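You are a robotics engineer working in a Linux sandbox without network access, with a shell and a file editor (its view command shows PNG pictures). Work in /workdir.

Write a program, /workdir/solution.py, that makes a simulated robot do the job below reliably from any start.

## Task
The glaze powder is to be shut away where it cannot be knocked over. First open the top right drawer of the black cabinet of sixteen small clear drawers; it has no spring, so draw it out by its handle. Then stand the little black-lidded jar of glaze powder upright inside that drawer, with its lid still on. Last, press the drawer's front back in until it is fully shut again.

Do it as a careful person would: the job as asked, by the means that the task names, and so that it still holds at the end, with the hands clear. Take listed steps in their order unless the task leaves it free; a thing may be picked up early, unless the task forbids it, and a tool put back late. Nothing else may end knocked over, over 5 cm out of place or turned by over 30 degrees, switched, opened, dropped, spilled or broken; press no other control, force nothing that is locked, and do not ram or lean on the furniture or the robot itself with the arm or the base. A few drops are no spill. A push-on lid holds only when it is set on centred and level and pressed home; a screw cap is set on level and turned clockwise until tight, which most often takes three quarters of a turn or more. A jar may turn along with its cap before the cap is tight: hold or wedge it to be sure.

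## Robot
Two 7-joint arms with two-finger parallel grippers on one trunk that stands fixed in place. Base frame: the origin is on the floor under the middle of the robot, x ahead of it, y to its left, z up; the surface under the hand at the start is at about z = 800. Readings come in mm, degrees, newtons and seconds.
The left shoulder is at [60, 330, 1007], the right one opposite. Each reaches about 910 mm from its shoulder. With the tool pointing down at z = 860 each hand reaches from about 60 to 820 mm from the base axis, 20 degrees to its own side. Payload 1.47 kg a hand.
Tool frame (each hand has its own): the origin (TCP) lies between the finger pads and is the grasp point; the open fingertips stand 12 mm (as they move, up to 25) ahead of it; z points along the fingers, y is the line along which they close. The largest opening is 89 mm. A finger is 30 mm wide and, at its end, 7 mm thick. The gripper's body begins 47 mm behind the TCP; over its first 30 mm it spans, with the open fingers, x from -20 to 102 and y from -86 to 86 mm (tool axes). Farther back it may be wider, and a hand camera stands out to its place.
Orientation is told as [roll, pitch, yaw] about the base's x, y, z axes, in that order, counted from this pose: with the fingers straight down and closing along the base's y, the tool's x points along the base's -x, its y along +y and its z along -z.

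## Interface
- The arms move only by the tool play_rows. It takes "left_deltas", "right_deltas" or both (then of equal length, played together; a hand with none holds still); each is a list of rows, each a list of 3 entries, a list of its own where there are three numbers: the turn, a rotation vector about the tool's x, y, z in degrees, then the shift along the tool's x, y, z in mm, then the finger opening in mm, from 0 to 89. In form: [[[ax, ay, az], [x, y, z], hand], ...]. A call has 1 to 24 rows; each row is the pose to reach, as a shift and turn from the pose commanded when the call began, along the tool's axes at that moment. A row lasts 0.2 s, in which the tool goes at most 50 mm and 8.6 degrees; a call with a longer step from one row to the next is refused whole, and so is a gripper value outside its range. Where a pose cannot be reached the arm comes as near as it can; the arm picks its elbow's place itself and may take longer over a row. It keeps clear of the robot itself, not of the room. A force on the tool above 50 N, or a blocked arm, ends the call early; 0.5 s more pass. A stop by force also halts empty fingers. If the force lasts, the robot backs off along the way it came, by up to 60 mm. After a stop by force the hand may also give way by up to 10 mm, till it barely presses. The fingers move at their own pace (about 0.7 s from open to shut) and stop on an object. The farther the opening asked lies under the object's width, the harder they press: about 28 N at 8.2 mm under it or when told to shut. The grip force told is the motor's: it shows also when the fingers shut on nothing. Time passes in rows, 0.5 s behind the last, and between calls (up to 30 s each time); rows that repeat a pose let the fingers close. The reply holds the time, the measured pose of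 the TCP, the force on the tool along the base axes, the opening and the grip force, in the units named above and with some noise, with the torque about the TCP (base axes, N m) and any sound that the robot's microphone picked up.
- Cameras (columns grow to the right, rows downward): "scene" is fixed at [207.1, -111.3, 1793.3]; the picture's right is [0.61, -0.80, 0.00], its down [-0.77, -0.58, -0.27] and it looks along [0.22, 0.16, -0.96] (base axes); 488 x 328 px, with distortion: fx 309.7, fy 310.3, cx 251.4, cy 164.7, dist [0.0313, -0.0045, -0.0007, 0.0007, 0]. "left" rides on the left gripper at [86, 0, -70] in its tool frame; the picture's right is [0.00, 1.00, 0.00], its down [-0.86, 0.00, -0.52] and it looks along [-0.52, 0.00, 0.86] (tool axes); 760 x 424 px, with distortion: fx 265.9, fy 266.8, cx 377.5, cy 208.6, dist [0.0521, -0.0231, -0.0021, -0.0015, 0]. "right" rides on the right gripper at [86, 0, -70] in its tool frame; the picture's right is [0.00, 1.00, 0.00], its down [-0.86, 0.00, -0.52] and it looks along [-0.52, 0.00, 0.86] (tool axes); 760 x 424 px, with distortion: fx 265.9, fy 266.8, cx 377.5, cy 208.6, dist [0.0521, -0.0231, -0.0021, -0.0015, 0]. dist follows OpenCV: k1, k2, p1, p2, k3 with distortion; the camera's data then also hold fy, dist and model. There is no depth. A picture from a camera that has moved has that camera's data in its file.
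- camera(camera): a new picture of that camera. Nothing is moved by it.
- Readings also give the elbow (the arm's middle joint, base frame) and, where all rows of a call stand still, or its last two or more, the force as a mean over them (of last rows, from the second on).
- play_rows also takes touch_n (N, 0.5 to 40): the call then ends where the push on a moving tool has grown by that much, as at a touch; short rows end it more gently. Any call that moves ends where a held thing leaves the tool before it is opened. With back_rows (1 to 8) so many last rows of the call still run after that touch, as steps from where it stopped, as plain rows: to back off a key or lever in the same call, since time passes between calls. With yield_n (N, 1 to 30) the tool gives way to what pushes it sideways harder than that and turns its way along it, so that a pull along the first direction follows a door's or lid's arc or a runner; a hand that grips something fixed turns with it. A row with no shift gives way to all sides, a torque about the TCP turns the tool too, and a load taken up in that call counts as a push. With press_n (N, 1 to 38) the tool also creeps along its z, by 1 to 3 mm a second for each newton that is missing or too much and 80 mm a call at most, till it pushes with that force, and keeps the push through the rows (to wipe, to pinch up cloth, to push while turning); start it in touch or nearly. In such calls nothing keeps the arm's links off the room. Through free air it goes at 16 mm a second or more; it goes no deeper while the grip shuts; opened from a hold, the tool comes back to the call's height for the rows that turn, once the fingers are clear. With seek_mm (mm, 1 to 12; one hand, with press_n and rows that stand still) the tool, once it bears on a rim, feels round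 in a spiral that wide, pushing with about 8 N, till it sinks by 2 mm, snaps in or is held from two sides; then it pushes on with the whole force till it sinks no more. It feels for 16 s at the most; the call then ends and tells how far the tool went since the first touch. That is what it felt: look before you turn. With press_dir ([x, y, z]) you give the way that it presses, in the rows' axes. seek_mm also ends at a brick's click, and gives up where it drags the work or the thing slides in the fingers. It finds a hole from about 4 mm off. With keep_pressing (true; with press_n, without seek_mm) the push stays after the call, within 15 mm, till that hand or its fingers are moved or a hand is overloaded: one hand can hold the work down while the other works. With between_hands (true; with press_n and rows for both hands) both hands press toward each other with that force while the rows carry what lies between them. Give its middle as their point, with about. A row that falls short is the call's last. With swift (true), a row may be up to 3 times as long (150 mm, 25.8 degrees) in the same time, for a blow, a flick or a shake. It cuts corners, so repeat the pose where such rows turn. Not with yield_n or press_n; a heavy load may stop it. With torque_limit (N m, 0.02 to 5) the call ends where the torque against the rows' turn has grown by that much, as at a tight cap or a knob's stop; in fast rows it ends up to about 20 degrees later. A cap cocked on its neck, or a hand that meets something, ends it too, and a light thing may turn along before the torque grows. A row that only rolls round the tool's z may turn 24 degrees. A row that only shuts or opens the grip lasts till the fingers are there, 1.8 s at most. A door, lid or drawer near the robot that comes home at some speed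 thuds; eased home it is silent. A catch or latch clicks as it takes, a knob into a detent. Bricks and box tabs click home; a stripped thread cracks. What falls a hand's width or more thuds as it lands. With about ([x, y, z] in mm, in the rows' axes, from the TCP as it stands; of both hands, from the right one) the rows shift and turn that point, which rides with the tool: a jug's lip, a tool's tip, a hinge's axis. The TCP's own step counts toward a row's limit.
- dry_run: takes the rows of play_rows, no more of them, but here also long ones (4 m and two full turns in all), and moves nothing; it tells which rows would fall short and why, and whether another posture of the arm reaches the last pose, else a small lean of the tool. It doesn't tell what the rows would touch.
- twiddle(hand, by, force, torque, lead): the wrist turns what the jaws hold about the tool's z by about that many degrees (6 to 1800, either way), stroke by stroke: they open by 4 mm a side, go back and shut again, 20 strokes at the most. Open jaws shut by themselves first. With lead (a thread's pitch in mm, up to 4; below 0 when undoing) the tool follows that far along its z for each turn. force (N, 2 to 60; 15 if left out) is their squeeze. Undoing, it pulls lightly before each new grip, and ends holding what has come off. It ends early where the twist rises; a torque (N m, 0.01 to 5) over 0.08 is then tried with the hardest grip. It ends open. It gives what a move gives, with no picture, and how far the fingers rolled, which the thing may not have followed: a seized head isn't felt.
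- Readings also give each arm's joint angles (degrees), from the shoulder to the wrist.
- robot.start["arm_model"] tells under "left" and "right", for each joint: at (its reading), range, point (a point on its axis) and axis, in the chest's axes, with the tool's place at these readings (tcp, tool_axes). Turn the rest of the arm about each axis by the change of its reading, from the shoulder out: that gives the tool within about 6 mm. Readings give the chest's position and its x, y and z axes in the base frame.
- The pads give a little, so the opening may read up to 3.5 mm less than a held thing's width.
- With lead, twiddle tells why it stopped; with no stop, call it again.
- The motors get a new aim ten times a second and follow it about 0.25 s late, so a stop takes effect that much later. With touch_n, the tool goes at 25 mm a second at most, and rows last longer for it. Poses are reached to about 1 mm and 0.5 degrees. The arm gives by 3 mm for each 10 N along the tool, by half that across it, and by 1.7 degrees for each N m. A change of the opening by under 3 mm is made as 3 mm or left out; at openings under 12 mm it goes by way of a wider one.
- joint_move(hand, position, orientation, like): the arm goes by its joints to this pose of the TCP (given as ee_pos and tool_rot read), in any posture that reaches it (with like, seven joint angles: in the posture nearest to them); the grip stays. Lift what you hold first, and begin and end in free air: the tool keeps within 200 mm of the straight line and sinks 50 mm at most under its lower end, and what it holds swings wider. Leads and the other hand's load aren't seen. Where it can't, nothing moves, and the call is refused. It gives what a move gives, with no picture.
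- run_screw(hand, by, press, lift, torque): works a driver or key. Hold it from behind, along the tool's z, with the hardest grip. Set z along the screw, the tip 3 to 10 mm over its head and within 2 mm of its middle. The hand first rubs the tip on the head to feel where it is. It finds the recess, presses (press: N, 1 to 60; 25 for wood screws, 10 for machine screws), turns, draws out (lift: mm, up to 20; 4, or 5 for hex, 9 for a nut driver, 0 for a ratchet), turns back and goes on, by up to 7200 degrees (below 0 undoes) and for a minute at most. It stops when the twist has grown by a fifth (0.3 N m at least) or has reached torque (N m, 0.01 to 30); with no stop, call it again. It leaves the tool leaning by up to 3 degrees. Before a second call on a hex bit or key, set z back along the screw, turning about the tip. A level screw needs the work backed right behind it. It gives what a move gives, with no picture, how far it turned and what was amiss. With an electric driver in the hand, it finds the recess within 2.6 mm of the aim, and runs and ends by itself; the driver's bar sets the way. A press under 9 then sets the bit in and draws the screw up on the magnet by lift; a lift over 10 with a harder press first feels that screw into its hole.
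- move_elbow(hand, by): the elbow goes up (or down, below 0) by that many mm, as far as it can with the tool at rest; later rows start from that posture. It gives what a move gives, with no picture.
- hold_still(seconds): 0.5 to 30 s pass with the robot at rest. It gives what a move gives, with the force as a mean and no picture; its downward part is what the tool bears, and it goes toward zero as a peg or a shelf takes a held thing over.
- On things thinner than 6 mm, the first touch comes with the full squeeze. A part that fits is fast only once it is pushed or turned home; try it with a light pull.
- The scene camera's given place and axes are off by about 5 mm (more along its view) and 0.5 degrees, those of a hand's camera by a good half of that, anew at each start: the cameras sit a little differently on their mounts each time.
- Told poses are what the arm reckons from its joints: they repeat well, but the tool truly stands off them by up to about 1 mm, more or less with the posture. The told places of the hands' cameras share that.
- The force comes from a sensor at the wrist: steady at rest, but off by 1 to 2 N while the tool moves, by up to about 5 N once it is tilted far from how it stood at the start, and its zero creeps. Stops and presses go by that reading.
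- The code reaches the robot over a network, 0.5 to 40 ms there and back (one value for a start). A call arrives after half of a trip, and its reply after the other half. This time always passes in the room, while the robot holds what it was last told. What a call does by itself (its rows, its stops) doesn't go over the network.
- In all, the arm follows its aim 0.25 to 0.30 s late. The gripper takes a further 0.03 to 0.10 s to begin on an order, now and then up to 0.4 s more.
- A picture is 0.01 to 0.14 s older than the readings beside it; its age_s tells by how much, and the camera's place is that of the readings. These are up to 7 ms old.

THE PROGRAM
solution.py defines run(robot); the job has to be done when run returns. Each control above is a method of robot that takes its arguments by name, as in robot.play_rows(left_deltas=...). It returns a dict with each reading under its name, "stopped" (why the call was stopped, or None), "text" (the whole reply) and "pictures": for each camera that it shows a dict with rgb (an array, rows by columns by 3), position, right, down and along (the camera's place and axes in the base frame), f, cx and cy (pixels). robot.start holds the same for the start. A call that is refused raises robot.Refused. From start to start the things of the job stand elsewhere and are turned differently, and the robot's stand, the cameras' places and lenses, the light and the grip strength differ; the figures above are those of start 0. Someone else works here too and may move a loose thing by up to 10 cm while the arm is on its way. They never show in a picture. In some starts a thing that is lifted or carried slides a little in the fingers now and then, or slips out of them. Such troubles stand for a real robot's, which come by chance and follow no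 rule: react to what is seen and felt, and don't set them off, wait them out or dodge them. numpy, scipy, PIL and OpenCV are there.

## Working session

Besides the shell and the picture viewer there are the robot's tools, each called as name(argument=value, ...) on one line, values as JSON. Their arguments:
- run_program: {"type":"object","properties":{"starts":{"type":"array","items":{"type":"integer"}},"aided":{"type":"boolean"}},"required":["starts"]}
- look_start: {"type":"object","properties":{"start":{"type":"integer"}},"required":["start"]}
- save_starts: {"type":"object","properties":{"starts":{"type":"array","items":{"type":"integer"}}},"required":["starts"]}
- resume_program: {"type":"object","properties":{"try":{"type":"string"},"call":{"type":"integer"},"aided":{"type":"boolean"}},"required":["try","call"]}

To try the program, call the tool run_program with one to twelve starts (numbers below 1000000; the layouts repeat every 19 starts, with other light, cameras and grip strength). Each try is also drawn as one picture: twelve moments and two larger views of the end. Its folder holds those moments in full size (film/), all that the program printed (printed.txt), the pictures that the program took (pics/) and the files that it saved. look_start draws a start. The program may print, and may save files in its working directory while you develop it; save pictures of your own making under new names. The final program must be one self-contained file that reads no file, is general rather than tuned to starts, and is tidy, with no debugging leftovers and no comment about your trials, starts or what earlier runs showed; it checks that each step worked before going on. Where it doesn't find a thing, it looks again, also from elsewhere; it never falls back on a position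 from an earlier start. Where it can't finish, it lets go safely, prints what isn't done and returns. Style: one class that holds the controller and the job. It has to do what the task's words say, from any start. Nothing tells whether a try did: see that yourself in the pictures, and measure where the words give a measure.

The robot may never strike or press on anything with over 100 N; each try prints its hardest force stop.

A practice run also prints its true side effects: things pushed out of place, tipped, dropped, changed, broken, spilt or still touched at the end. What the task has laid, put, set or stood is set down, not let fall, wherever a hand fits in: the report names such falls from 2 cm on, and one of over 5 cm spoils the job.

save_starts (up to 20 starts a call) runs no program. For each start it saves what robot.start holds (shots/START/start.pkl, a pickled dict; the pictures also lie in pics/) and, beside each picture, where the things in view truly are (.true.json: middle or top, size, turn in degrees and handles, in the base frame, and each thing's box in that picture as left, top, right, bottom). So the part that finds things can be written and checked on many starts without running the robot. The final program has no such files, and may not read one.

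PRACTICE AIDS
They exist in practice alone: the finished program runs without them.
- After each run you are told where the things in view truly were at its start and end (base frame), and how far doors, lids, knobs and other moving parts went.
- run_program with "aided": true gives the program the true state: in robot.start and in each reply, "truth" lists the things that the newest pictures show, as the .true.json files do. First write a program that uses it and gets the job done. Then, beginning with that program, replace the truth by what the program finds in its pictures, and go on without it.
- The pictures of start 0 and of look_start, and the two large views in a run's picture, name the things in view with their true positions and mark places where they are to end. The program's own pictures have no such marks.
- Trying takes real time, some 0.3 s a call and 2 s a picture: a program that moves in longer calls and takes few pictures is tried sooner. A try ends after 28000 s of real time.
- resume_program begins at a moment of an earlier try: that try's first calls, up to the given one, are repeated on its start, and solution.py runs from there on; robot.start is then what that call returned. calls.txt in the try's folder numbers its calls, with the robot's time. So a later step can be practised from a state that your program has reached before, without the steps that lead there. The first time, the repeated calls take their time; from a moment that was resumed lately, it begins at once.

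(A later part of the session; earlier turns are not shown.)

View /workdir/runs/019_start1002/film.png

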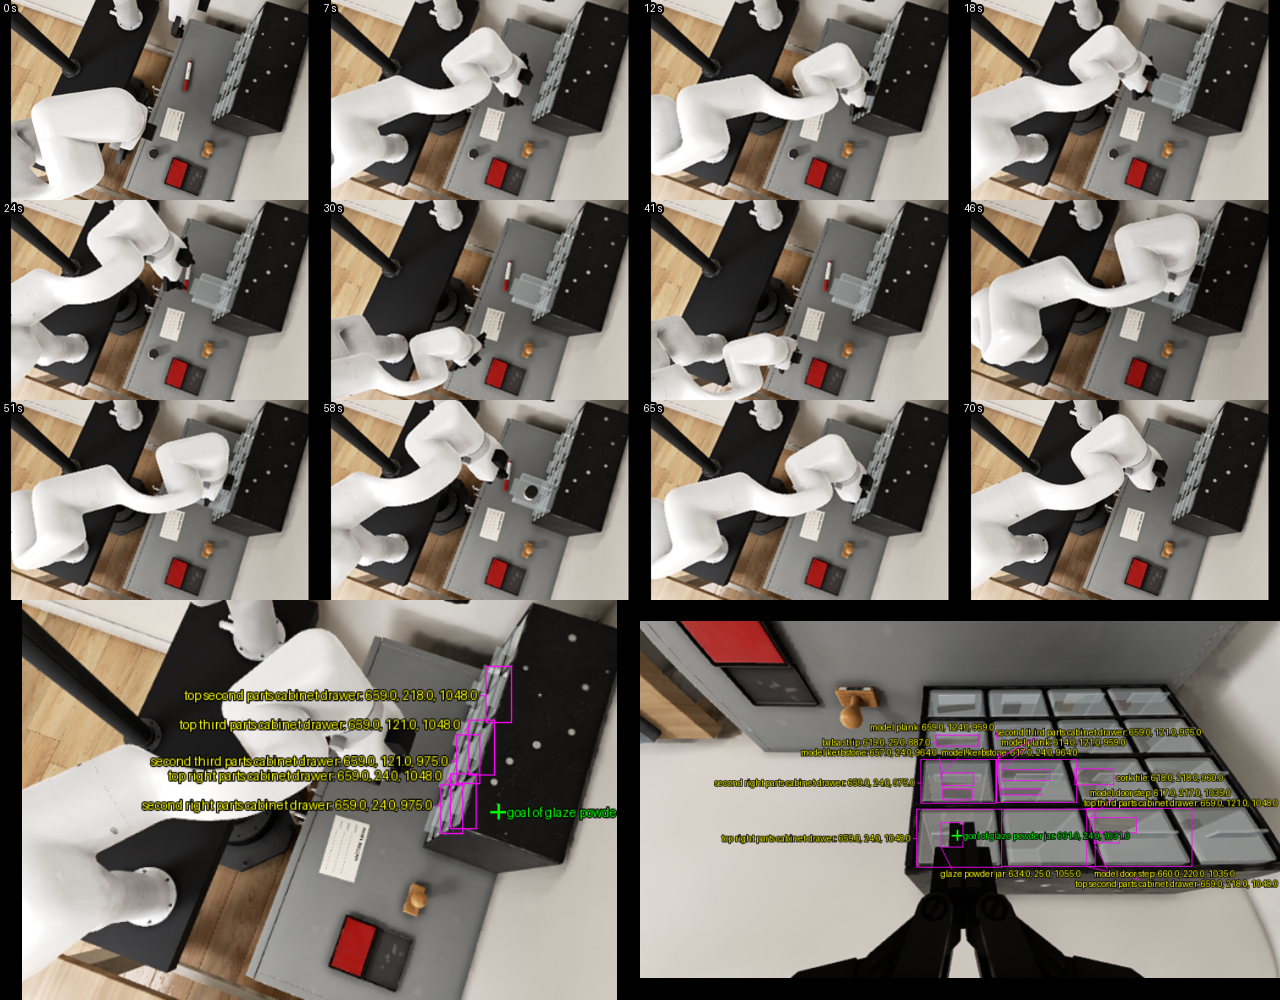

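```bash
cd /workdir; paste <(cut -c1-60 runs/019_start1002/calls.txt) <(cut -c1-60 runs/019_start1008/calls.txt) | tail -26; grep -l -i -E 'left the tool|thud' runs/019_*/calls.txt runs/019_*/printed.txt
```

```text
14 27.7 s play_rows	14 28.1 s play_rows
15 27.7 s camera	15 28.1 s camera
16 28.6 s dry_run	16 29.2 s dry_run
17 30.2 s play_rows	17 30.8 s play_rows
18 30.2 s camera	18 30.8 s camera
19 33.1 s play_rows	19 33.9 s play_rows
20 33.2 s camera	20 33.9 s camera
21 35.5 s play_rows	21 36.2 s play_rows
22 35.5 s camera	22 36.2 s camera
23 37.4 s play_rows	23 38.1 s play_rows
24 39.2 s play_rows	24 39.8 s play_rows
25 40.8 s play_rows	25 41.4 s play_rows
26 43.2 s play_rows	26 43.7 s play_rows
27 46.0 s play_rows	27 46.4 s play_rows
28 50.3 s play_rows	28 51.5 s play_rows
29 51.3 s play_rows	29 53.1 s play_rows
30 52.9 s play_rows	30 55.4 s play_rows
31 54.9 s play_rows	31 56.4 s play_rows
32 55.9 s play_rows	32 56.4 s camera
33 55.9 s camera	33 58.0 s play_rows
34 57.6 s play_rows	34 59.5 s play_rows
35 59.2 s play_rows	35 64.9 s play_rows
36 64.6 s play_rows	36 66.2 s play_rows
37 66.0 s play_rows	37 68.5 s play_rows
38 68.1 s play_rows	38 69.9 s play_rows
39 69.5 s play_rows	
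```

run_program(starts=[1010,1011,1012,1013,1014,1015,1016,1017,1018])

```text
start 1010: the program ran to its end; ended at 72 s after 38 calls; force stops 0; side effects: none; picture: runs/020_start1010/film.png
truly, at the start (base frame, mm): top right parts cabinet drawer middle [709.0, 24.0, 1048.0], slid to 0.0 (shut 0.0, open 125.0); glaze powder jar middle [549.0, -260.0, 824.0], turned -90.0 degrees; top right parts cabinet drawer inside top [711.0, 24.0, 1031.0], turned -90.0 degrees
truly, at the end (base frame, mm): top right parts cabinet drawer middle [709.0, 24.0, 1048.0], slid to -0.0 (shut 0.0, open 125.0); glaze powder jar middle [684.0, 24.0, 1055.0], turned -57.0 degrees; top right parts cabinet drawer inside top [711.0, 24.0, 1031.0], turned -90.0 degrees; lid middle [684.0, 24.0, 1076.0], turned -57.0 degrees; model kerbstone middle [667.0, 24.0, 964.0], turned -82.0 degrees; top third parts cabinet drawer middle [709.0, 121.0, 1048.0], slid to 0.0 (shut 0.0, open 125.0); model plank middle [664.0, 121.0, 959.0], turned -95.0 degrees; second right parts cabinet drawer middle [709.0, 24.0, 975.0], slid to 0.0 (shut 0.0, open 125.0); model kerbstone middle [707.0, 24.0, 964.0], turned -96.0 degrees; model door step middle [667.0, 216.0, 1035.0], turned -99.0 degrees; second third parts cabinet drawer middle [709.0, 121.0, 975.0], slid to 0.0 (shut 0.0, open 125.0); model plank middle [709.0, 124.0, 959.0], turned -90.0 degrees; top second parts cabinet drawer middle [709.0, 218.0, 1048.0], slid to 0.0 (shut 0.0, open 125.0); balsa strip middle [669.0, 24.0, 887.0], turned -83.0 degrees; model door step middle [710.0, 220.0, 1035.0], turned -83.0 degrees; cork tile middle [668.0, 218.0, 960.0], turned -97.0 degrees
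truly, parts that move: top right parts cabinet drawer slides from 0 (shut) to 125 (open) mm: 0 at the start, 0 to 120.3 on the way, -0 at the end; top second parts cabinet drawer slides from 0 (shut) to 125 (open) mm: 0 at the start, 0 to 0 on the way, 0 at the end; top left parts cabinet drawer slides from 0 (shut) to 125 (open) mm: 0 at the start, 0 to 0 on the way, 0 at the end; top third parts cabinet drawer slides from 0 (shut) to 125 (open) mm: 0 at the start, 0 to 0 on the way, 0 at the end; second second parts cabinet drawer slides from 0 (shut) to 125 (open) mm: 0 at the start, 0 to 0 on the way, 0 at the end; second left parts cabinet drawer slides from 0 (shut) to 125 (open) mm: 0 at the start, 0 to 0 on the way, 0 at the end; second third parts cabinet drawer slides from 0 (shut) to 125 (open) mm: 0 at the start, 0 to 0 on the way, 0 at the end; second right parts cabinet drawer slides from 0 (shut) to 125 (open) mm: 0 at the start, 0 to 0 on the way, 0 at the end
Done: the jar stands in the shut drawer.

start 1011: the program ran to its end; ended at 72 s after 38 calls; force stops 0; side effects: none; picture: runs/020_start1011/film.png
truly, at the start (base frame, mm): top right parts cabinet drawer middle [709.0, 24.0, 1048.0], slid to 0.0 (shut 0.0, open 125.0); glaze powder jar middle [450.0, -301.0, 824.0], turned -90.0 degrees; top right parts cabinet drawer inside top [711.0, 24.0, 1031.0], turned -90.0 degrees; model door step middle [667.0, 216.0, 1035.0], turned -99.0 degrees; top third parts cabinet drawer middle [709.0, 121.0, 1048.0], slid to 0.0 (shut 0.0, open 125.0); top second parts cabinet drawer middle [709.0, 218.0, 1048.0], slid to 0.0 (shut 0.0, open 125.0); model plank middle [664.0, 121.0, 959.0], turned -95.0 degrees; model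 cobble middle [666.0, 315.0, 1036.0], turned -86.0 degrees; model door step middle [710.0, 220.0, 1035.0], turned -83.0 degrees; lid middle [450.0, -301.0, 845.0], turned -90.0 degrees; model kerbstone middle [667.0, 24.0, 964.0], turned -82.0 degrees; cork tile middle [668.0, 218.0, 960.0], turned -97.0 degrees; second third parts cabinet drawer middle [709.0, 121.0, 975.0], slid to 0.0 (shut 0.0, open 125.0); top left parts cabinet drawer middle [709.0, 315.0, 1048.0], slid to 0.0 (shut 0.0, open 125.0); marker pen middle [470.0, 59.0, 809.0], turned -80.0 degrees; model plank middle [709.0, 124.0, 959.0], turned -90.0 degrees
truly, at the end (base frame, mm): top right parts cabinet drawer middle [709.0, 24.0, 1048.0], slid to -0.0 (shut 0.0, open 125.0); glaze powder jar middle [684.0, 24.0, 1055.0], turned -53.0 degrees; top right parts cabinet drawer inside top [711.0, 24.0, 1031.0], turned -90.0 degrees; lid middle [684.0, 24.0, 1076.0], turned -53.0 degrees; model kerbstone middle [667.0, 24.0, 964.0], turned -82.0 degrees; top third parts cabinet drawer middle [709.0, 121.0, 1048.0], slid to 0.0 (shut 0.0, open 125.0); model plank middle [664.0, 121.0, 959.0], turned -95.0 degrees; second right parts cabinet drawer middle [709.0, 24.0, 975.0], slid to 0.0 (shut 0.0, open 125.0); model kerbstone middle [707.0, 24.0, 964.0], turned -96.0 degrees; model door step middle [667.0, 216.0, 1035.0], turned -99.0 degrees; second third parts cabinet drawer middle [709.0, 121.0, 975.0], slid to 0.0 (shut 0.0, open 125.0); model plank middle [709.0, 124.0, 959.0], turned -90.0 degrees; top second parts cabinet drawer middle [709.0, 218.0, 1048.0], slid to 0.0 (shut 0.0, open 125.0); balsa strip middle [669.0, 24.0, 887.0], turned -83.0 degrees; model door step middle [710.0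, 220.0, 1035.0], turned -83.0 degrees; cork tile middle [668.0, 218.0, 960.0], turned -97.0 degrees
truly, parts that move: top right parts cabinet drawer slides from 0 (shut) to 125 (open) mm: 0 at the start, 0 to 120.5 on the way, -0 at the end; top third parts cabinet drawer slides from 0 (shut) to 125 (open) mm: 0 at the start, 0 to 0 on the way, 0 at the end; top second parts cabinet drawer slides from 0 (shut) to 125 (open) mm: 0 at the start, 0 to 0 on the way, 0 at the end; second third parts cabinet drawer slides from 0 (shut) to 125 (open) mm: 0 at the start, 0 to 0 on the way, 0 at the end; top left parts cabinet drawer slides from 0 (shut) to 125 (open) mm: 0 at the start, 0 to 0 on the way, 0 at the end; second second parts cabinet drawer slides from 0 (shut) to 125 (open) mm: 0 at the start, 0 to 0 on the way, 0 at the end; second left parts cabinet drawer slides from 0 (shut) to 125 (open) mm: 0 at the start, 0 to 0 on the way, 0 at the end; second right parts cabinet drawer slides from 0 (shut) to 125 (open) mm: 0 at the start, 0 to 0 on the way, 0 at the end
Done: the jar stands in the shut drawer.

start 1012: the program ran to its end; ended at 71 s after 38 calls; force stops 0; side effects: none; picture: runs/020_start1012/film.png
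truly, at the start (base frame, mm): top right parts cabinet drawer middle [609.0, 24.0, 1048.0], slid to 0.0 (shut 0.0, open 125.0); glaze powder jar middle [430.0, -260.0, 824.0], turned -90.0 degrees; model door step middle [567.0, 217.0, 1035.0], turned -99.0 degrees; top third parts cabinet drawer middle [609.0, 121.0, 1048.0], slid to 0.0 (shut 0.0, open 125.0); top second parts cabinet drawer middle [609.0, 218.0, 1048.0], slid to 0.0 (shut 0.0, open 125.0); model door step middle [610.0, 220.0, 1035.0], turned -83.0 degrees; model plank middle [564.0, 121.0, 959.0], turned -95.0 degrees; model cobble middle [566.0, 315.0, 1036.0], turned -86.0 degrees; model kerbstone middle [567.0, 24.0, 964.0], turned -82.0 degrees; lid middle [430.0, -260.0, 845.0], turned -90.0 degrees; cork tile middle [568.0, 218.0, 960.0], turned -97.0 degrees; second third parts cabinet drawer middle [609.0, 121.0, 975.0], slid to 0.0 (shut 0.0, open 125.0); top left parts cabinet drawer middle [609.0, 315.0, 1048.0], slid to 0.0 (shut 0.0, open 125.0); second right parts cabinet drawer middle [609.0, 24.0, 975.0], slid to 0.0 (shut 0.0, open 125.0)
truly, at the end (base frame, mm): top right parts cabinet drawer middle [609.0, 24.0, 1048.0], slid to -0.0 (shut 0.0, open 125.0); glaze powder jar middle [584.0, 24.0, 1055.0], turned -61.0 degrees; lid middle [584.0, 24.0, 1076.0], turned -61.0 degrees; model kerbstone middle [567.0, 24.0, 964.0], turned -82.0 degrees; top third parts cabinet drawer middle [609.0, 121.0, 1048.0], slid to 0.0 (shut 0.0, open 125.0); model plank middle [564.0, 121.0, 959.0], turned -95.0 degrees; second right parts cabinet drawer middle [609.0, 24.0, 975.0], slid to 0.0 (shut 0.0, open 125.0); model kerbstone middle [607.0, 24.0, 964.0], turned -96.0 degrees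; model door step middle [567.0, 217.0, 1035.0], turned -99.0 degrees; second third parts cabinet drawer middle [609.0, 121.0, 975.0], slid to 0.0 (shut 0.0, open 125.0); model plank middle [609.0, 124.0, 959.0], turned -90.0 degrees; model cobble middle [566.0, 315.0, 1036.0], turned -86.0 degrees; balsa strip middle [569.0, 25.0, 887.0], turned -83.0 degrees; top second parts cabinet drawer middle [609.0, 218.0, 1048.0], slid to 0.0 (shut 0.0, open 125.0); model door step middle [610.0, 220.0, 1035.0], turned -83.0 degrees; top left parts cabinet drawer middle [609.0, 315.0, 1048.0], slid to 0.0 (shut 0.0, open 125.0)
truly, parts that move: top right parts cabinet drawer slides from 0 (shut) to 125 (open) mm: 0 at the start, 0 to 119.7 on the way, -0 at the end; top third parts cabinet drawer slides from 0 (shut) to 125 (open) mm: 0 at the start, 0 to 0 on the way, 0 at the end; top second parts cabinet drawer slides from 0 (shut) to 125 (open) mm: 0 at the start, 0 to 0 on the way, 0 at the end; second third parts cabinet drawer slides from 0 (shut) to 125 (open) mm: 0 at the start, 0 to 0 on the way, 0 at the end; top left parts cabinet drawer slides from 0 (shut) to 125 (open) mm: 0 at the start, 0 to 0 on the way, 0 at the end; second right parts cabinet drawer slides from 0 (shut) to 125 (open) mm: 0 at the start, 0 to 0 on the way, 0 at the end; second second parts cabinet drawer slides from 0 (shut) to 125 (open) mm: 0 at the start, 0 to 0 on the way, 0 at the end; second left parts cabinet drawer slides from 0 (shut) to 125 (open) mm: 0 at the start, 0 to 0 on the way, 0 at the end
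Done: the jar stands in the shut drawer.

start 1013: the program ran to its end; ended at 71 s after 38 calls; force stops 0; side effects: none; picture: runs/020_start1013/film.png
truly, at the start (base frame, mm): top right parts cabinet drawer middle [659.0, 24.0, 1048.0], slid to 0.0 (shut 0.0, open 125.0); glaze powder jar middle [518.0, -260.0, 824.0], turned -90.0 degrees; top right parts cabinet drawer inside top [661.0, 24.0, 1031.0], turned -90.0 degrees; model door step middle [617.0, 216.0, 1035.0], turned -99.0 degrees; top third parts cabinet drawer middle [659.0, 121.0, 1048.0], slid to 0.0 (shut 0.0, open 125.0); top second parts cabinet drawer middle [659.0, 218.0, 1048.0], slid to 0.0 (shut 0.0, open 125.0); model cobble middle [616.0, 315.0, 1036.0], turned -86.0 degrees; model door step middle [660.0, 220.0, 1035.0], turned -83.0 degrees; model plank middle [614.0, 121.0, 959.0], turned -95.0 degrees; top left parts cabinet drawer middle [659.0, 315.0, 1048.0], slid to 0.0 (shut 0.0, open 125.0); cork tile middle [618.0, 218.0, 960.0], turned -97.0 degrees; model kerbstone middle [617.0, 24.0, 964.0], turned -82.0 degrees; second third parts cabinet drawer middle [659.0, 121.0, 975.0], slid to 0.0 (shut 0.0, open 125.0); second second parts cabinet drawer middle [659.0, 218.0, 975.0], slid to 0.0 (shut 0.0, open 125.0); model coping stone middle [615.0, 313.0, 962.0], turned -98.0 degrees; second right parts cabinet drawer middle [659.0, 24.0, 975.0], slid to 0.0 (shut 0.0, open 125.0)
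truly, at the end (base frame, mm): top right parts cabinet drawer middle [659.0, 24.0, 1048.0], slid to -0.0 (shut 0.0, open 125.0); glaze powder jar middle [633.0, 24.0, 1055.0], turned -57.0 degrees; top right parts cabinet drawer inside top [661.0, 24.0, 1031.0], turned -90.0 degrees; lid middle [633.0, 24.0, 1076.0], turned -57.0 degrees; model kerbstone middle [617.0, 24.0, 964.0], turned -82.0 degrees; top third parts cabinet drawer middle [659.0, 121.0, 1048.0], slid to 0.0 (shut 0.0, open 125.0); model plank middle [614.0, 121.0, 959.0], turned -95.0 degrees; second right parts cabinet drawer middle [659.0, 24.0, 975.0], slid to 0.0 (shut 0.0, open 125.0); model kerbstone middle [657.0, 24.0, 964.0], turned -96.0 degrees; model door step middle [617.0, 216.0, 1035.0], turned -99.0 degrees; second third parts cabinet drawer middle [659.0, 121.0, 975.0], slid to 0.0 (shut 0.0, open 125.0); model plank middle [659.0, 124.0, 959.0], turned -90.0 degrees; balsa strip middle [619.0, 24.0, 887.0], turned -83.0 degrees; top second parts cabinet drawer middle [659.0, 218.0, 1048.0], slid to 0.0 (shut 0.0, open 125.0); model door step middle [660.0, 220.0, 1035.0], turned -83.0 degrees; third right parts cabinet drawer middle [659.0, 24.0, 902.0], slid to 0.0 (shut 0.0, open 125.0)
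truly, parts that move: top right parts cabinet drawer slides from 0 (shut) to 125 (open) mm: 0 at the start, 0 to 119.8 on the way, -0 at the end; top third parts cabinet drawer slides from 0 (shut) to 125 (open) mm: 0 at the start, 0 to 0 on the way, 0 at the end; top second parts cabinet drawer slides from 0 (shut) to 125 (open) mm: 0 at the start, 0 to 0 on the way, 0 at the end; top left parts cabinet drawer slides from 0 (shut) to 125 (open) mm: 0 at the start, 0 to 0 on the way, 0 at the end; second third parts cabinet drawer slides from 0 (shut) to 125 (open) mm: 0 at the start, 0 to 0 on the way, 0 at the end; second second parts cabinet drawer slides from 0 (shut) to 125 (open) mm: 0 at the start, 0 to 0 on the way, 0 at the end; second right parts cabinet drawer slides from 0 (shut) to 125 (open) mm: 0 at the start, 0 to 0 on the way, 0 at the end; second left parts cabinet drawer slides from 0 (shut) to 125 (open) mm: 0 at the start, 0 to 0 on the way, 0 at the end
Done: the jar stands in the shut drawer.

start 1014: the program ran to its end; ended at 69 s after 38 calls; force stops 0; side effects: none; picture: runs/020_start1014/film.png
truly, at the start (base frame, mm): top right parts cabinet drawer middle [709.0, 24.0, 1048.0], slid to 0.0 (shut 0.0, open 125.0); glaze powder jar middle [450.0, -219.0, 824.0], turned -90.0 degrees; model door step middle [667.0, 216.0, 1035.0], turned -99.0 degrees; top third parts cabinet drawer middle [709.0, 121.0, 1048.0], slid to 0.0 (shut 0.0, open 125.0); model plank middle [664.0, 121.0, 959.0], turned -95.0 degrees; top second parts cabinet drawer middle [709.0, 218.0, 1048.0], slid to 0.0 (shut 0.0, open 125.0); model door step middle [710.0, 220.0, 1035.0], turned -83.0 degrees; model cobble middle [666.0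, 315.0, 1036.0], turned -86.0 degrees; model kerbstone middle [667.0, 24.0, 964.0], turned -82.0 degrees; cork tile middle [668.0, 218.0, 960.0], turned -97.0 degrees; marker pen middle [470.0, 141.0, 809.0], turned -80.0 degrees; second third parts cabinet drawer middle [709.0, 121.0, 975.0], slid to 0.0 (shut 0.0, open 125.0); model plank middle [709.0, 124.0, 959.0], turned -90.0 degrees; second second parts cabinet drawer middle [709.0, 218.0, 975.0], slid to 0.0 (shut 0.0, open 125.0); second right parts cabinet drawer middle [709.0, 24.0, 975.0], slid to 0.0 (shut 0.0, open 125.0); top left parts cabinet drawer middle [709.0, 315.0, 1048.0], slid to 0.0 (shut 0.0, open 125.0)
truly, at the end (base frame, mm): top right parts cabinet drawer middle [709.0, 24.0, 1048.0], slid to -0.0 (shut 0.0, open 125.0); glaze powder jar middle [683.0, 25.0, 1055.0], turned -66.0 degrees; lid middle [683.0, 25.0, 1076.0], turned -66.0 degrees; model kerbstone middle [667.0, 24.0, 964.0], turned -82.0 degrees; top third parts cabinet drawer middle [709.0, 121.0, 1048.0], slid to 0.0 (shut 0.0, open 125.0); model plank middle [664.0, 121.0, 959.0], turned -95.0 degrees; second right parts cabinet drawer middle [709.0, 24.0, 975.0], slid to 0.0 (shut 0.0, open 125.0); model kerbstone middle [707.0, 24.0, 964.0], turned -96.0 degrees; model door step middle [667.0, 216.0, 1035.0], turned -99.0 degrees; second third parts cabinet drawer middle [709.0, 121.0, 975.0], slid to 0.0 (shut 0.0, open 125.0); model plank middle [709.0, 124.0, 959.0], turned -90.0 degrees; balsa strip middle [669.0, 24.0, 887.0], turned -83.0 degrees; top second parts cabinet drawer middle [709.0, 218.0, 1048.0], slid to 0.0 (shut 0.0, open 125.0); model door step middle [710.0, 220.0, 1035.0], turned -83.0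 degrees; third right parts cabinet drawer middle [709.0, 24.0, 902.0], slid to 0.0 (shut 0.0, open 125.0); cork tile middle [668.0, 218.0, 960.0], turned -97.0 degrees
truly, parts that move: top right parts cabinet drawer slides from 0 (shut) to 125 (open) mm: 0 at the start, 0 to 119.6 on the way, -0 at the end; top third parts cabinet drawer slides from 0 (shut) to 125 (open) mm: 0 at the start, 0 to 0 on the way, 0 at the end; top second parts cabinet drawer slides from 0 (shut) to 125 (open) mm: 0 at the start, 0 to 0 on the way, 0 at the end; second third parts cabinet drawer slides from 0 (shut) to 125 (open) mm: 0 at the start, 0 to 0 on the way, 0 at the end; second second parts cabinet drawer slides from 0 (shut) to 125 (open) mm: 0 at the start, 0 to 0 on the way, 0 at the end; second right parts cabinet drawer slides from 0 (shut) to 125 (open) mm: 0 at the start, 0 to 0 on the way, 0 at the end; top left parts cabinet drawer slides from 0 (shut) to 125 (open) mm: 0 at the start, 0 to 0 on the way, 0 at the end; second left parts cabinet drawer slides from 0 (shut) to 125 (open) mm: 0 at the start, 0 to 0 on the way, 0 at the end
Done: the jar stands in the shut drawer.

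start 1015: the program ran to its end; ended at 71 s after 38 calls; force stops 0; side effects: none; picture: runs/020_start1015/film.png
truly, at the start (base frame, mm): top right parts cabinet drawer middle [709.0, 24.0, 1048.0], slid to 0.0 (shut 0.0, open 125.0); glaze powder jar middle [531.0, -260.0, 824.0], turned -90.0 degrees; top right parts cabinet drawer inside top [711.0, 24.0, 1031.0], turned -90.0 degrees; lid middle [531.0, -260.0, 845.0], turned -90.0 degrees; model kerbstone middle [667.0, 24.0, 964.0], turned -82.0 degrees
truly, at the end (base frame, mm): top right parts cabinet drawer middle [709.0, 24.0, 1048.0], slid to -0.0 (shut 0.0, open 125.0); glaze powder jar middle [684.0, 24.0, 1055.0], turned -58.0 degrees; top right parts cabinet drawer inside top [711.0, 24.0, 1031.0], turned -90.0 degrees; lid middle [684.0, 24.0, 1076.0], turned -58.0 degrees; model kerbstone middle [667.0, 24.0, 964.0], turned -82.0 degrees; top third parts cabinet drawer middle [709.0, 121.0, 1048.0], slid to 0.0 (shut 0.0, open 125.0); model plank middle [664.0, 121.0, 959.0], turned -95.0 degrees; second right parts cabinet drawer middle [709.0, 24.0, 975.0], slid to 0.0 (shut 0.0, open 125.0); model kerbstone middle [707.0, 24.0, 964.0], turned -96.0 degrees; model door step middle [667.0, 216.0, 1035.0], turned -99.0 degrees; second third parts cabinet drawer middle [709.0, 121.0, 975.0], slid to 0.0 (shut 0.0, open 125.0); model plank middle [709.0, 124.0, 959.0], turned -90.0 degrees; balsa strip middle [669.0, 24.0, 887.0], turned -83.0 degrees; top second parts cabinet drawer middle [709.0, 218.0, 1048.0], slid to 0.0 (shut 0.0, open 125.0); model door step middle [710.0, 220.0, 1035.0], turned -83.0 degrees; third right parts cabinet drawer middle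 [709.0, 24.0, 902.0], slid to 0.0 (shut 0.0, open 125.0)
truly, parts that move: top right parts cabinet drawer slides from 0 (shut) to 125 (open) mm: 0 at the start, 0 to 119.6 on the way, -0 at the end; top second parts cabinet drawer slides from 0 (shut) to 125 (open) mm: 0 at the start, 0 to 0 on the way, 0 at the end; top left parts cabinet drawer slides from 0 (shut) to 125 (open) mm: 0 at the start, 0 to 0 on the way, 0 at the end; top third parts cabinet drawer slides from 0 (shut) to 125 (open) mm: 0 at the start, 0 to 0 on the way, 0 at the end; second second parts cabinet drawer slides from 0 (shut) to 125 (open) mm: 0 at the start, 0 to 0 on the way, 0 at the end; second left parts cabinet drawer slides from 0 (shut) to 125 (open) mm: 0 at the start, 0 to 0 on the way, 0 at the end; second right parts cabinet drawer slides from 0 (shut) to 125 (open) mm: 0 at the start, 0 to 0 on the way, 0 at the end; second third parts cabinet drawer slides from 0 (shut) to 125 (open) mm: 0 at the start, 0 to 0 on the way, 0 at the end
Done: the jar stands in the shut drawer.

start 1016: the program ran to its end; ended at 69 s after 39 calls; force stops 0; side effects: none; picture: runs/020_start1016/film.png
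truly, at the start (base frame, mm): top right parts cabinet drawer middle [709.0, 24.0, 1048.0], slid to 0.0 (shut 0.0, open 125.0); glaze powder jar middle [450.0, -213.0, 824.0], turned -90.0 degrees; top right parts cabinet drawer inside top [710.0, 24.0, 1031.0], turned -90.0 degrees; lid middle [450.0, -213.0, 845.0], turned -90.0 degrees; model kerbstone middle [667.0, 24.0, 964.0], turned -82.0 degrees
truly, at the end (base frame, mm): top right parts cabinet drawer middle [709.0, 24.0, 1048.0], slid to -0.0 (shut 0.0, open 125.0); glaze powder jar middle [682.0, 24.0, 1055.0], turned -70.0 degrees; top right parts cabinet drawer inside top [711.0, 24.0, 1031.0], turned -90.0 degrees; lid middle [682.0, 24.0, 1076.0], turned -70.0 degrees; model kerbstone middle [667.0, 24.0, 964.0], turned -82.0 degrees; top third parts cabinet drawer middle [709.0, 121.0, 1048.0], slid to 0.0 (shut 0.0, open 125.0); model plank middle [664.0, 121.0, 959.0], turned -95.0 degrees; second right parts cabinet drawer middle [709.0, 24.0, 975.0], slid to 0.0 (shut 0.0, open 125.0); model kerbstone middle [707.0, 24.0, 964.0], turned -96.0 degrees; model door step middle [667.0, 217.0, 1035.0], turned -99.0 degrees; second third parts cabinet drawer middle [709.0, 121.0, 975.0], slid to 0.0 (shut 0.0, open 125.0); model plank middle [709.0, 124.0, 959.0], turned -90.0 degrees; top second parts cabinet drawer middle [709.0, 218.0, 1048.0], slid to 0.0 (shut 0.0, open 125.0); balsa strip middle [669.0, 25.0, 887.0], turned -83.0 degrees; model door step middle [710.0, 220.0, 1035.0], turned -83.0 degrees; cork tile middle [668.0, 218.0, 960.0], turned -97.0 degrees
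truly, parts that move: top right parts cabinet drawer slides from 0 (shut) to 125 (open) mm: 0 at the start, 0 to 120.3 on the way, -0 at the end; top second parts cabinet drawer slides from 0 (shut) to 125 (open) mm: 0 at the start, 0 to 0 on the way, 0 at the end; top left parts cabinet drawer slides from 0 (shut) to 125 (open) mm: 0 at the start, 0 to 0 on the way, 0 at the end; top third parts cabinet drawer slides from 0 (shut) to 125 (open) mm: 0 at the start, 0 to 0 on the way, 0 at the end; second second parts cabinet drawer slides from 0 (shut) to 125 (open) mm: 0 at the start, 0 to 0 on the way, 0 at the end; second left parts cabinet drawer slides from 0 (shut) to 125 (open) mm: 0 at the start, 0 to 0 on the way, 0 at the end; second right parts cabinet drawer slides from 0 (shut) to 125 (open) mm: 0 at the start, 0 to 0 on the way, 0 at the end; second third parts cabinet drawer slides from 0 (shut) to 125 (open) mm: 0 at the start, 0 to 0 on the way, 0 at the end
Done: the jar stands in the shut drawer.

start 1017: the program ran to its end; ended at 70 s after 38 calls; force stops 0; side effects: none; picture: runs/020_start1017/film.png
truly, at the start (base frame, mm): top right parts cabinet drawer middle [659.0, 24.0, 1048.0], slid to 0.0 (shut 0.0, open 125.0); glaze powder jar middle [366.0, -260.0, 824.0], turned -90.0 degrees; top right parts cabinet drawer inside top [660.0, 24.0, 1031.0], turned -90.0 degrees; model door step middle [617.0, 217.0, 1035.0], turned -99.0 degrees; top third parts cabinet drawer middle [659.0, 121.0, 1048.0], slid to 0.0 (shut 0.0, open 125.0); lid middle [366.0, -260.0, 845.0], turned -90.0 degrees; top second parts cabinet drawer middle [659.0, 218.0, 1048.0], slid to 0.0 (shut 0.0, open 125.0); model cobble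 middle [616.0, 315.0, 1036.0], turned -86.0 degrees; model door step middle [660.0, 220.0, 1035.0], turned -83.0 degrees; model kerbstone middle [617.0, 24.0, 964.0], turned -82.0 degrees; model plank middle [614.0, 121.0, 959.0], turned -95.0 degrees
truly, at the end (base frame, mm): top right parts cabinet drawer middle [659.0, 24.0, 1048.0], slid to -0.0 (shut 0.0, open 125.0); glaze powder jar middle [634.0, 24.0, 1055.0], turned -62.0 degrees; top right parts cabinet drawer inside top [661.0, 24.0, 1031.0], turned -90.0 degrees; lid middle [634.0, 24.0, 1076.0], turned -62.0 degrees; model kerbstone middle [617.0, 24.0, 964.0], turned -82.0 degrees; top third parts cabinet drawer middle [659.0, 121.0, 1048.0], slid to 0.0 (shut 0.0, open 125.0); model plank middle [614.0, 121.0, 959.0], turned -95.0 degrees; second right parts cabinet drawer middle [659.0, 24.0, 975.0], slid to 0.0 (shut 0.0, open 125.0); model kerbstone middle [657.0, 24.0, 964.0], turned -96.0 degrees; model door step middle [617.0, 217.0, 1035.0], turned -99.0 degrees; second third parts cabinet drawer middle [659.0, 121.0, 975.0], slid to 0.0 (shut 0.0, open 125.0); model plank middle [659.0, 124.0, 959.0], turned -90.0 degrees; balsa strip middle [619.0, 25.0, 887.0], turned -83.0 degrees; top second parts cabinet drawer middle [659.0, 218.0, 1048.0], slid to 0.0 (shut 0.0, open 125.0); model door step middle [660.0, 220.0, 1035.0], turned -83.0 degrees; third right parts cabinet drawer middle [659.0, 24.0, 902.0], slid to 0.0 (shut 0.0, open 125.0)
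truly, parts that move: top right parts cabinet drawer slides from 0 (shut) to 125 (open) mm: 0 at the start, 0 to 120.8 on the way, -0 at the end; top third parts cabinet drawer slides from 0 (shut) to 125 (open) mm: 0 at the start, 0 to 0 on the way, 0 at the end; top second parts cabinet drawer slides from 0 (shut) to 125 (open) mm: 0 at the start, 0 to 0 on the way, 0 at the end; top left parts cabinet drawer slides from 0 (shut) to 125 (open) mm: 0 at the start, 0 to 0 on the way, 0 at the end; second second parts cabinet drawer slides from 0 (shut) to 125 (open) mm: 0 at the start, 0 to 0 on the way, 0 at the end; second left parts cabinet drawer slides from 0 (shut) to 125 (open) mm: 0 at the start, 0 to 0 on the way, 0 at the end; second right parts cabinet drawer slides from 0 (shut) to 125 (open) mm: 0 at the start, 0 to 0 on the way, 0 at the end; second third parts cabinet drawer slides from 0 (shut) to 125 (open) mm: 0 at the start, 0 to 0 on the way, 0 at the end
Done: the jar stands in the shut drawer.

start 1018: the program ran to its end; ended at 72 s after 39 calls; force stops 0; side effects: none; picture: runs/020_start1018/film.png
truly, at the start (base frame, mm): top right parts cabinet drawer middle [659.0, 24.0, 1048.0], slid to 0.0 (shut 0.0, open 125.0); glaze powder jar middle [400.0, -295.0, 824.0], turned -90.0 degrees; model door step middle [617.0, 217.0, 1035.0], turned -99.0 degrees; top third parts cabinet drawer middle [659.0, 121.0, 1048.0], slid to 0.0 (shut 0.0, open 125.0); top second parts cabinet drawer middle [659.0, 218.0, 1048.0], slid to 0.0 (shut 0.0, open 125.0); model plank middle [614.0, 121.0, 959.0], turned -95.0 degrees; model door step middle [660.0, 220.0, 1035.0], turned -83.0 degrees; model kerbstone middle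 [617.0, 24.0, 964.0], turned -82.0 degrees; model cobble middle [616.0, 315.0, 1036.0], turned -86.0 degrees; lid middle [400.0, -295.0, 845.0], turned -90.0 degrees; cork tile middle [618.0, 218.0, 960.0], turned -97.0 degrees; second third parts cabinet drawer middle [659.0, 121.0, 975.0], slid to 0.0 (shut 0.0, open 125.0); second right parts cabinet drawer middle [659.0, 24.0, 975.0], slid to 0.0 (shut 0.0, open 125.0); model plank middle [659.0, 124.0, 959.0], turned -90.0 degrees; top left parts cabinet drawer middle [659.0, 315.0, 1048.0], slid to 0.0 (shut 0.0, open 125.0); second second parts cabinet drawer middle [659.0, 218.0, 975.0], slid to 0.0 (shut 0.0, open 125.0)
truly, at the end (base frame, mm): top right parts cabinet drawer middle [659.0, 24.0, 1048.0], slid to -0.0 (shut 0.0, open 125.0); glaze powder jar middle [633.0, 25.0, 1055.0], turned -55.0 degrees; lid middle [633.0, 25.0, 1076.0], turned -55.0 degrees; model kerbstone middle [617.0, 24.0, 964.0], turned -82.0 degrees; top third parts cabinet drawer middle [659.0, 121.0, 1048.0], slid to 0.0 (shut 0.0, open 125.0); model plank middle [614.0, 121.0, 959.0], turned -95.0 degrees; second right parts cabinet drawer middle [659.0, 24.0, 975.0], slid to 0.0 (shut 0.0, open 125.0); model kerbstone middle [657.0, 24.0, 964.0], turned -96.0 degrees; model door step middle [617.0, 217.0, 1035.0], turned -99.0 degrees; second third parts cabinet drawer middle [659.0, 121.0, 975.0], slid to 0.0 (shut 0.0, open 125.0); model plank middle [659.0, 124.0, 959.0], turned -90.0 degrees; top second parts cabinet drawer middle [659.0, 218.0, 1048.0], slid to 0.0 (shut 0.0, open 125.0); balsa strip middle [619.0, 25.0, 887.0], turned -83.0 degrees; model door step middle [660.0, 220.0, 1035.0], turned -83.0 degrees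; cork tile middle [618.0, 218.0, 960.0], turned -97.0 degrees; third right parts cabinet drawer middle [659.0, 24.0, 902.0], slid to 0.0 (shut 0.0, open 125.0)
truly, parts that move: top right parts cabinet drawer slides from 0 (shut) to 125 (open) mm: 0 at the start, 0 to 120.1 on the way, -0 at the end; top third parts cabinet drawer slides from 0 (shut) to 125 (open) mm: 0 at the start, 0 to 0 on the way, 0 at the end; top second parts cabinet drawer slides from 0 (shut) to 125 (open) mm: 0 at the start, 0 to 0 on the way, 0 at the end; second third parts cabinet drawer slides from 0 (shut) to 125 (open) mm: 0 at the start, 0 to 0 on the way, 0 at the end; second right parts cabinet drawer slides from 0 (shut) to 125 (open) mm: 0 at the start, 0 to 0 on the way, 0 at the end; top left parts cabinet drawer slides from 0 (shut) to 125 (open) mm: 0 at the start, 0 to 0 on the way, 0 at the end; second second parts cabinet drawer slides from 0 (shut) to 125 (open) mm: 0 at the start, 0 to 0 on the way, 0 at the end; second left parts cabinet drawer slides from 0 (shut) to 125 (open) mm: 0 at the start, 0 to 0 on the way, 0 at the end
Done: the jar stands in the shut drawer.
```

```bash
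cd /workdir; cat runs/019_*/printed.txt runs/020_*/printed.txt | sort | uniq -c; grep -n -E '^(class|def|import|from) ' solution.py; grep -n '#' solution.py | grep -v -- '-----'; sed -n '/def place_jar/,/def plan_righting/p' solution.py
```

```text
     19 Done: the jar stands in the shut drawer.
5:from itertools import islice, product
7:import cv2
8:import numpy as np
9:from scipy import ndimage, optimize
10:from scipy.spatial.transform import Rotation
15:class GlazeJarJob:
690:def run(robot):
18:    # The robot.
25:    # The cabinet. Its own frame has x into it, y to the left and z up, and its
26:    # origin in the middle of the frame's window round the top right drawer.
37:    # The jar; heights count from its foot. It tapers, so that it lies with its lid sloping down.
    def place_jar(self):
        """Bring the held jar into the drawer; tells whether it is then seen standing in there."""
        placed = self.carry_jar() and self.set_in_drawer()
        foot = self.foot_in_drawer()
        for _ in range(5):
            if foot is not None and not placed:
                placed = self.reseat_jar(foot)
                foot = self.foot_in_drawer()
        if foot is not None and not placed:
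            print("The jar slipped into the drawer; it stands upright there, but could not be set down anew.")
        return foot is not None

    def plan_righting(self, foot, axis):
```

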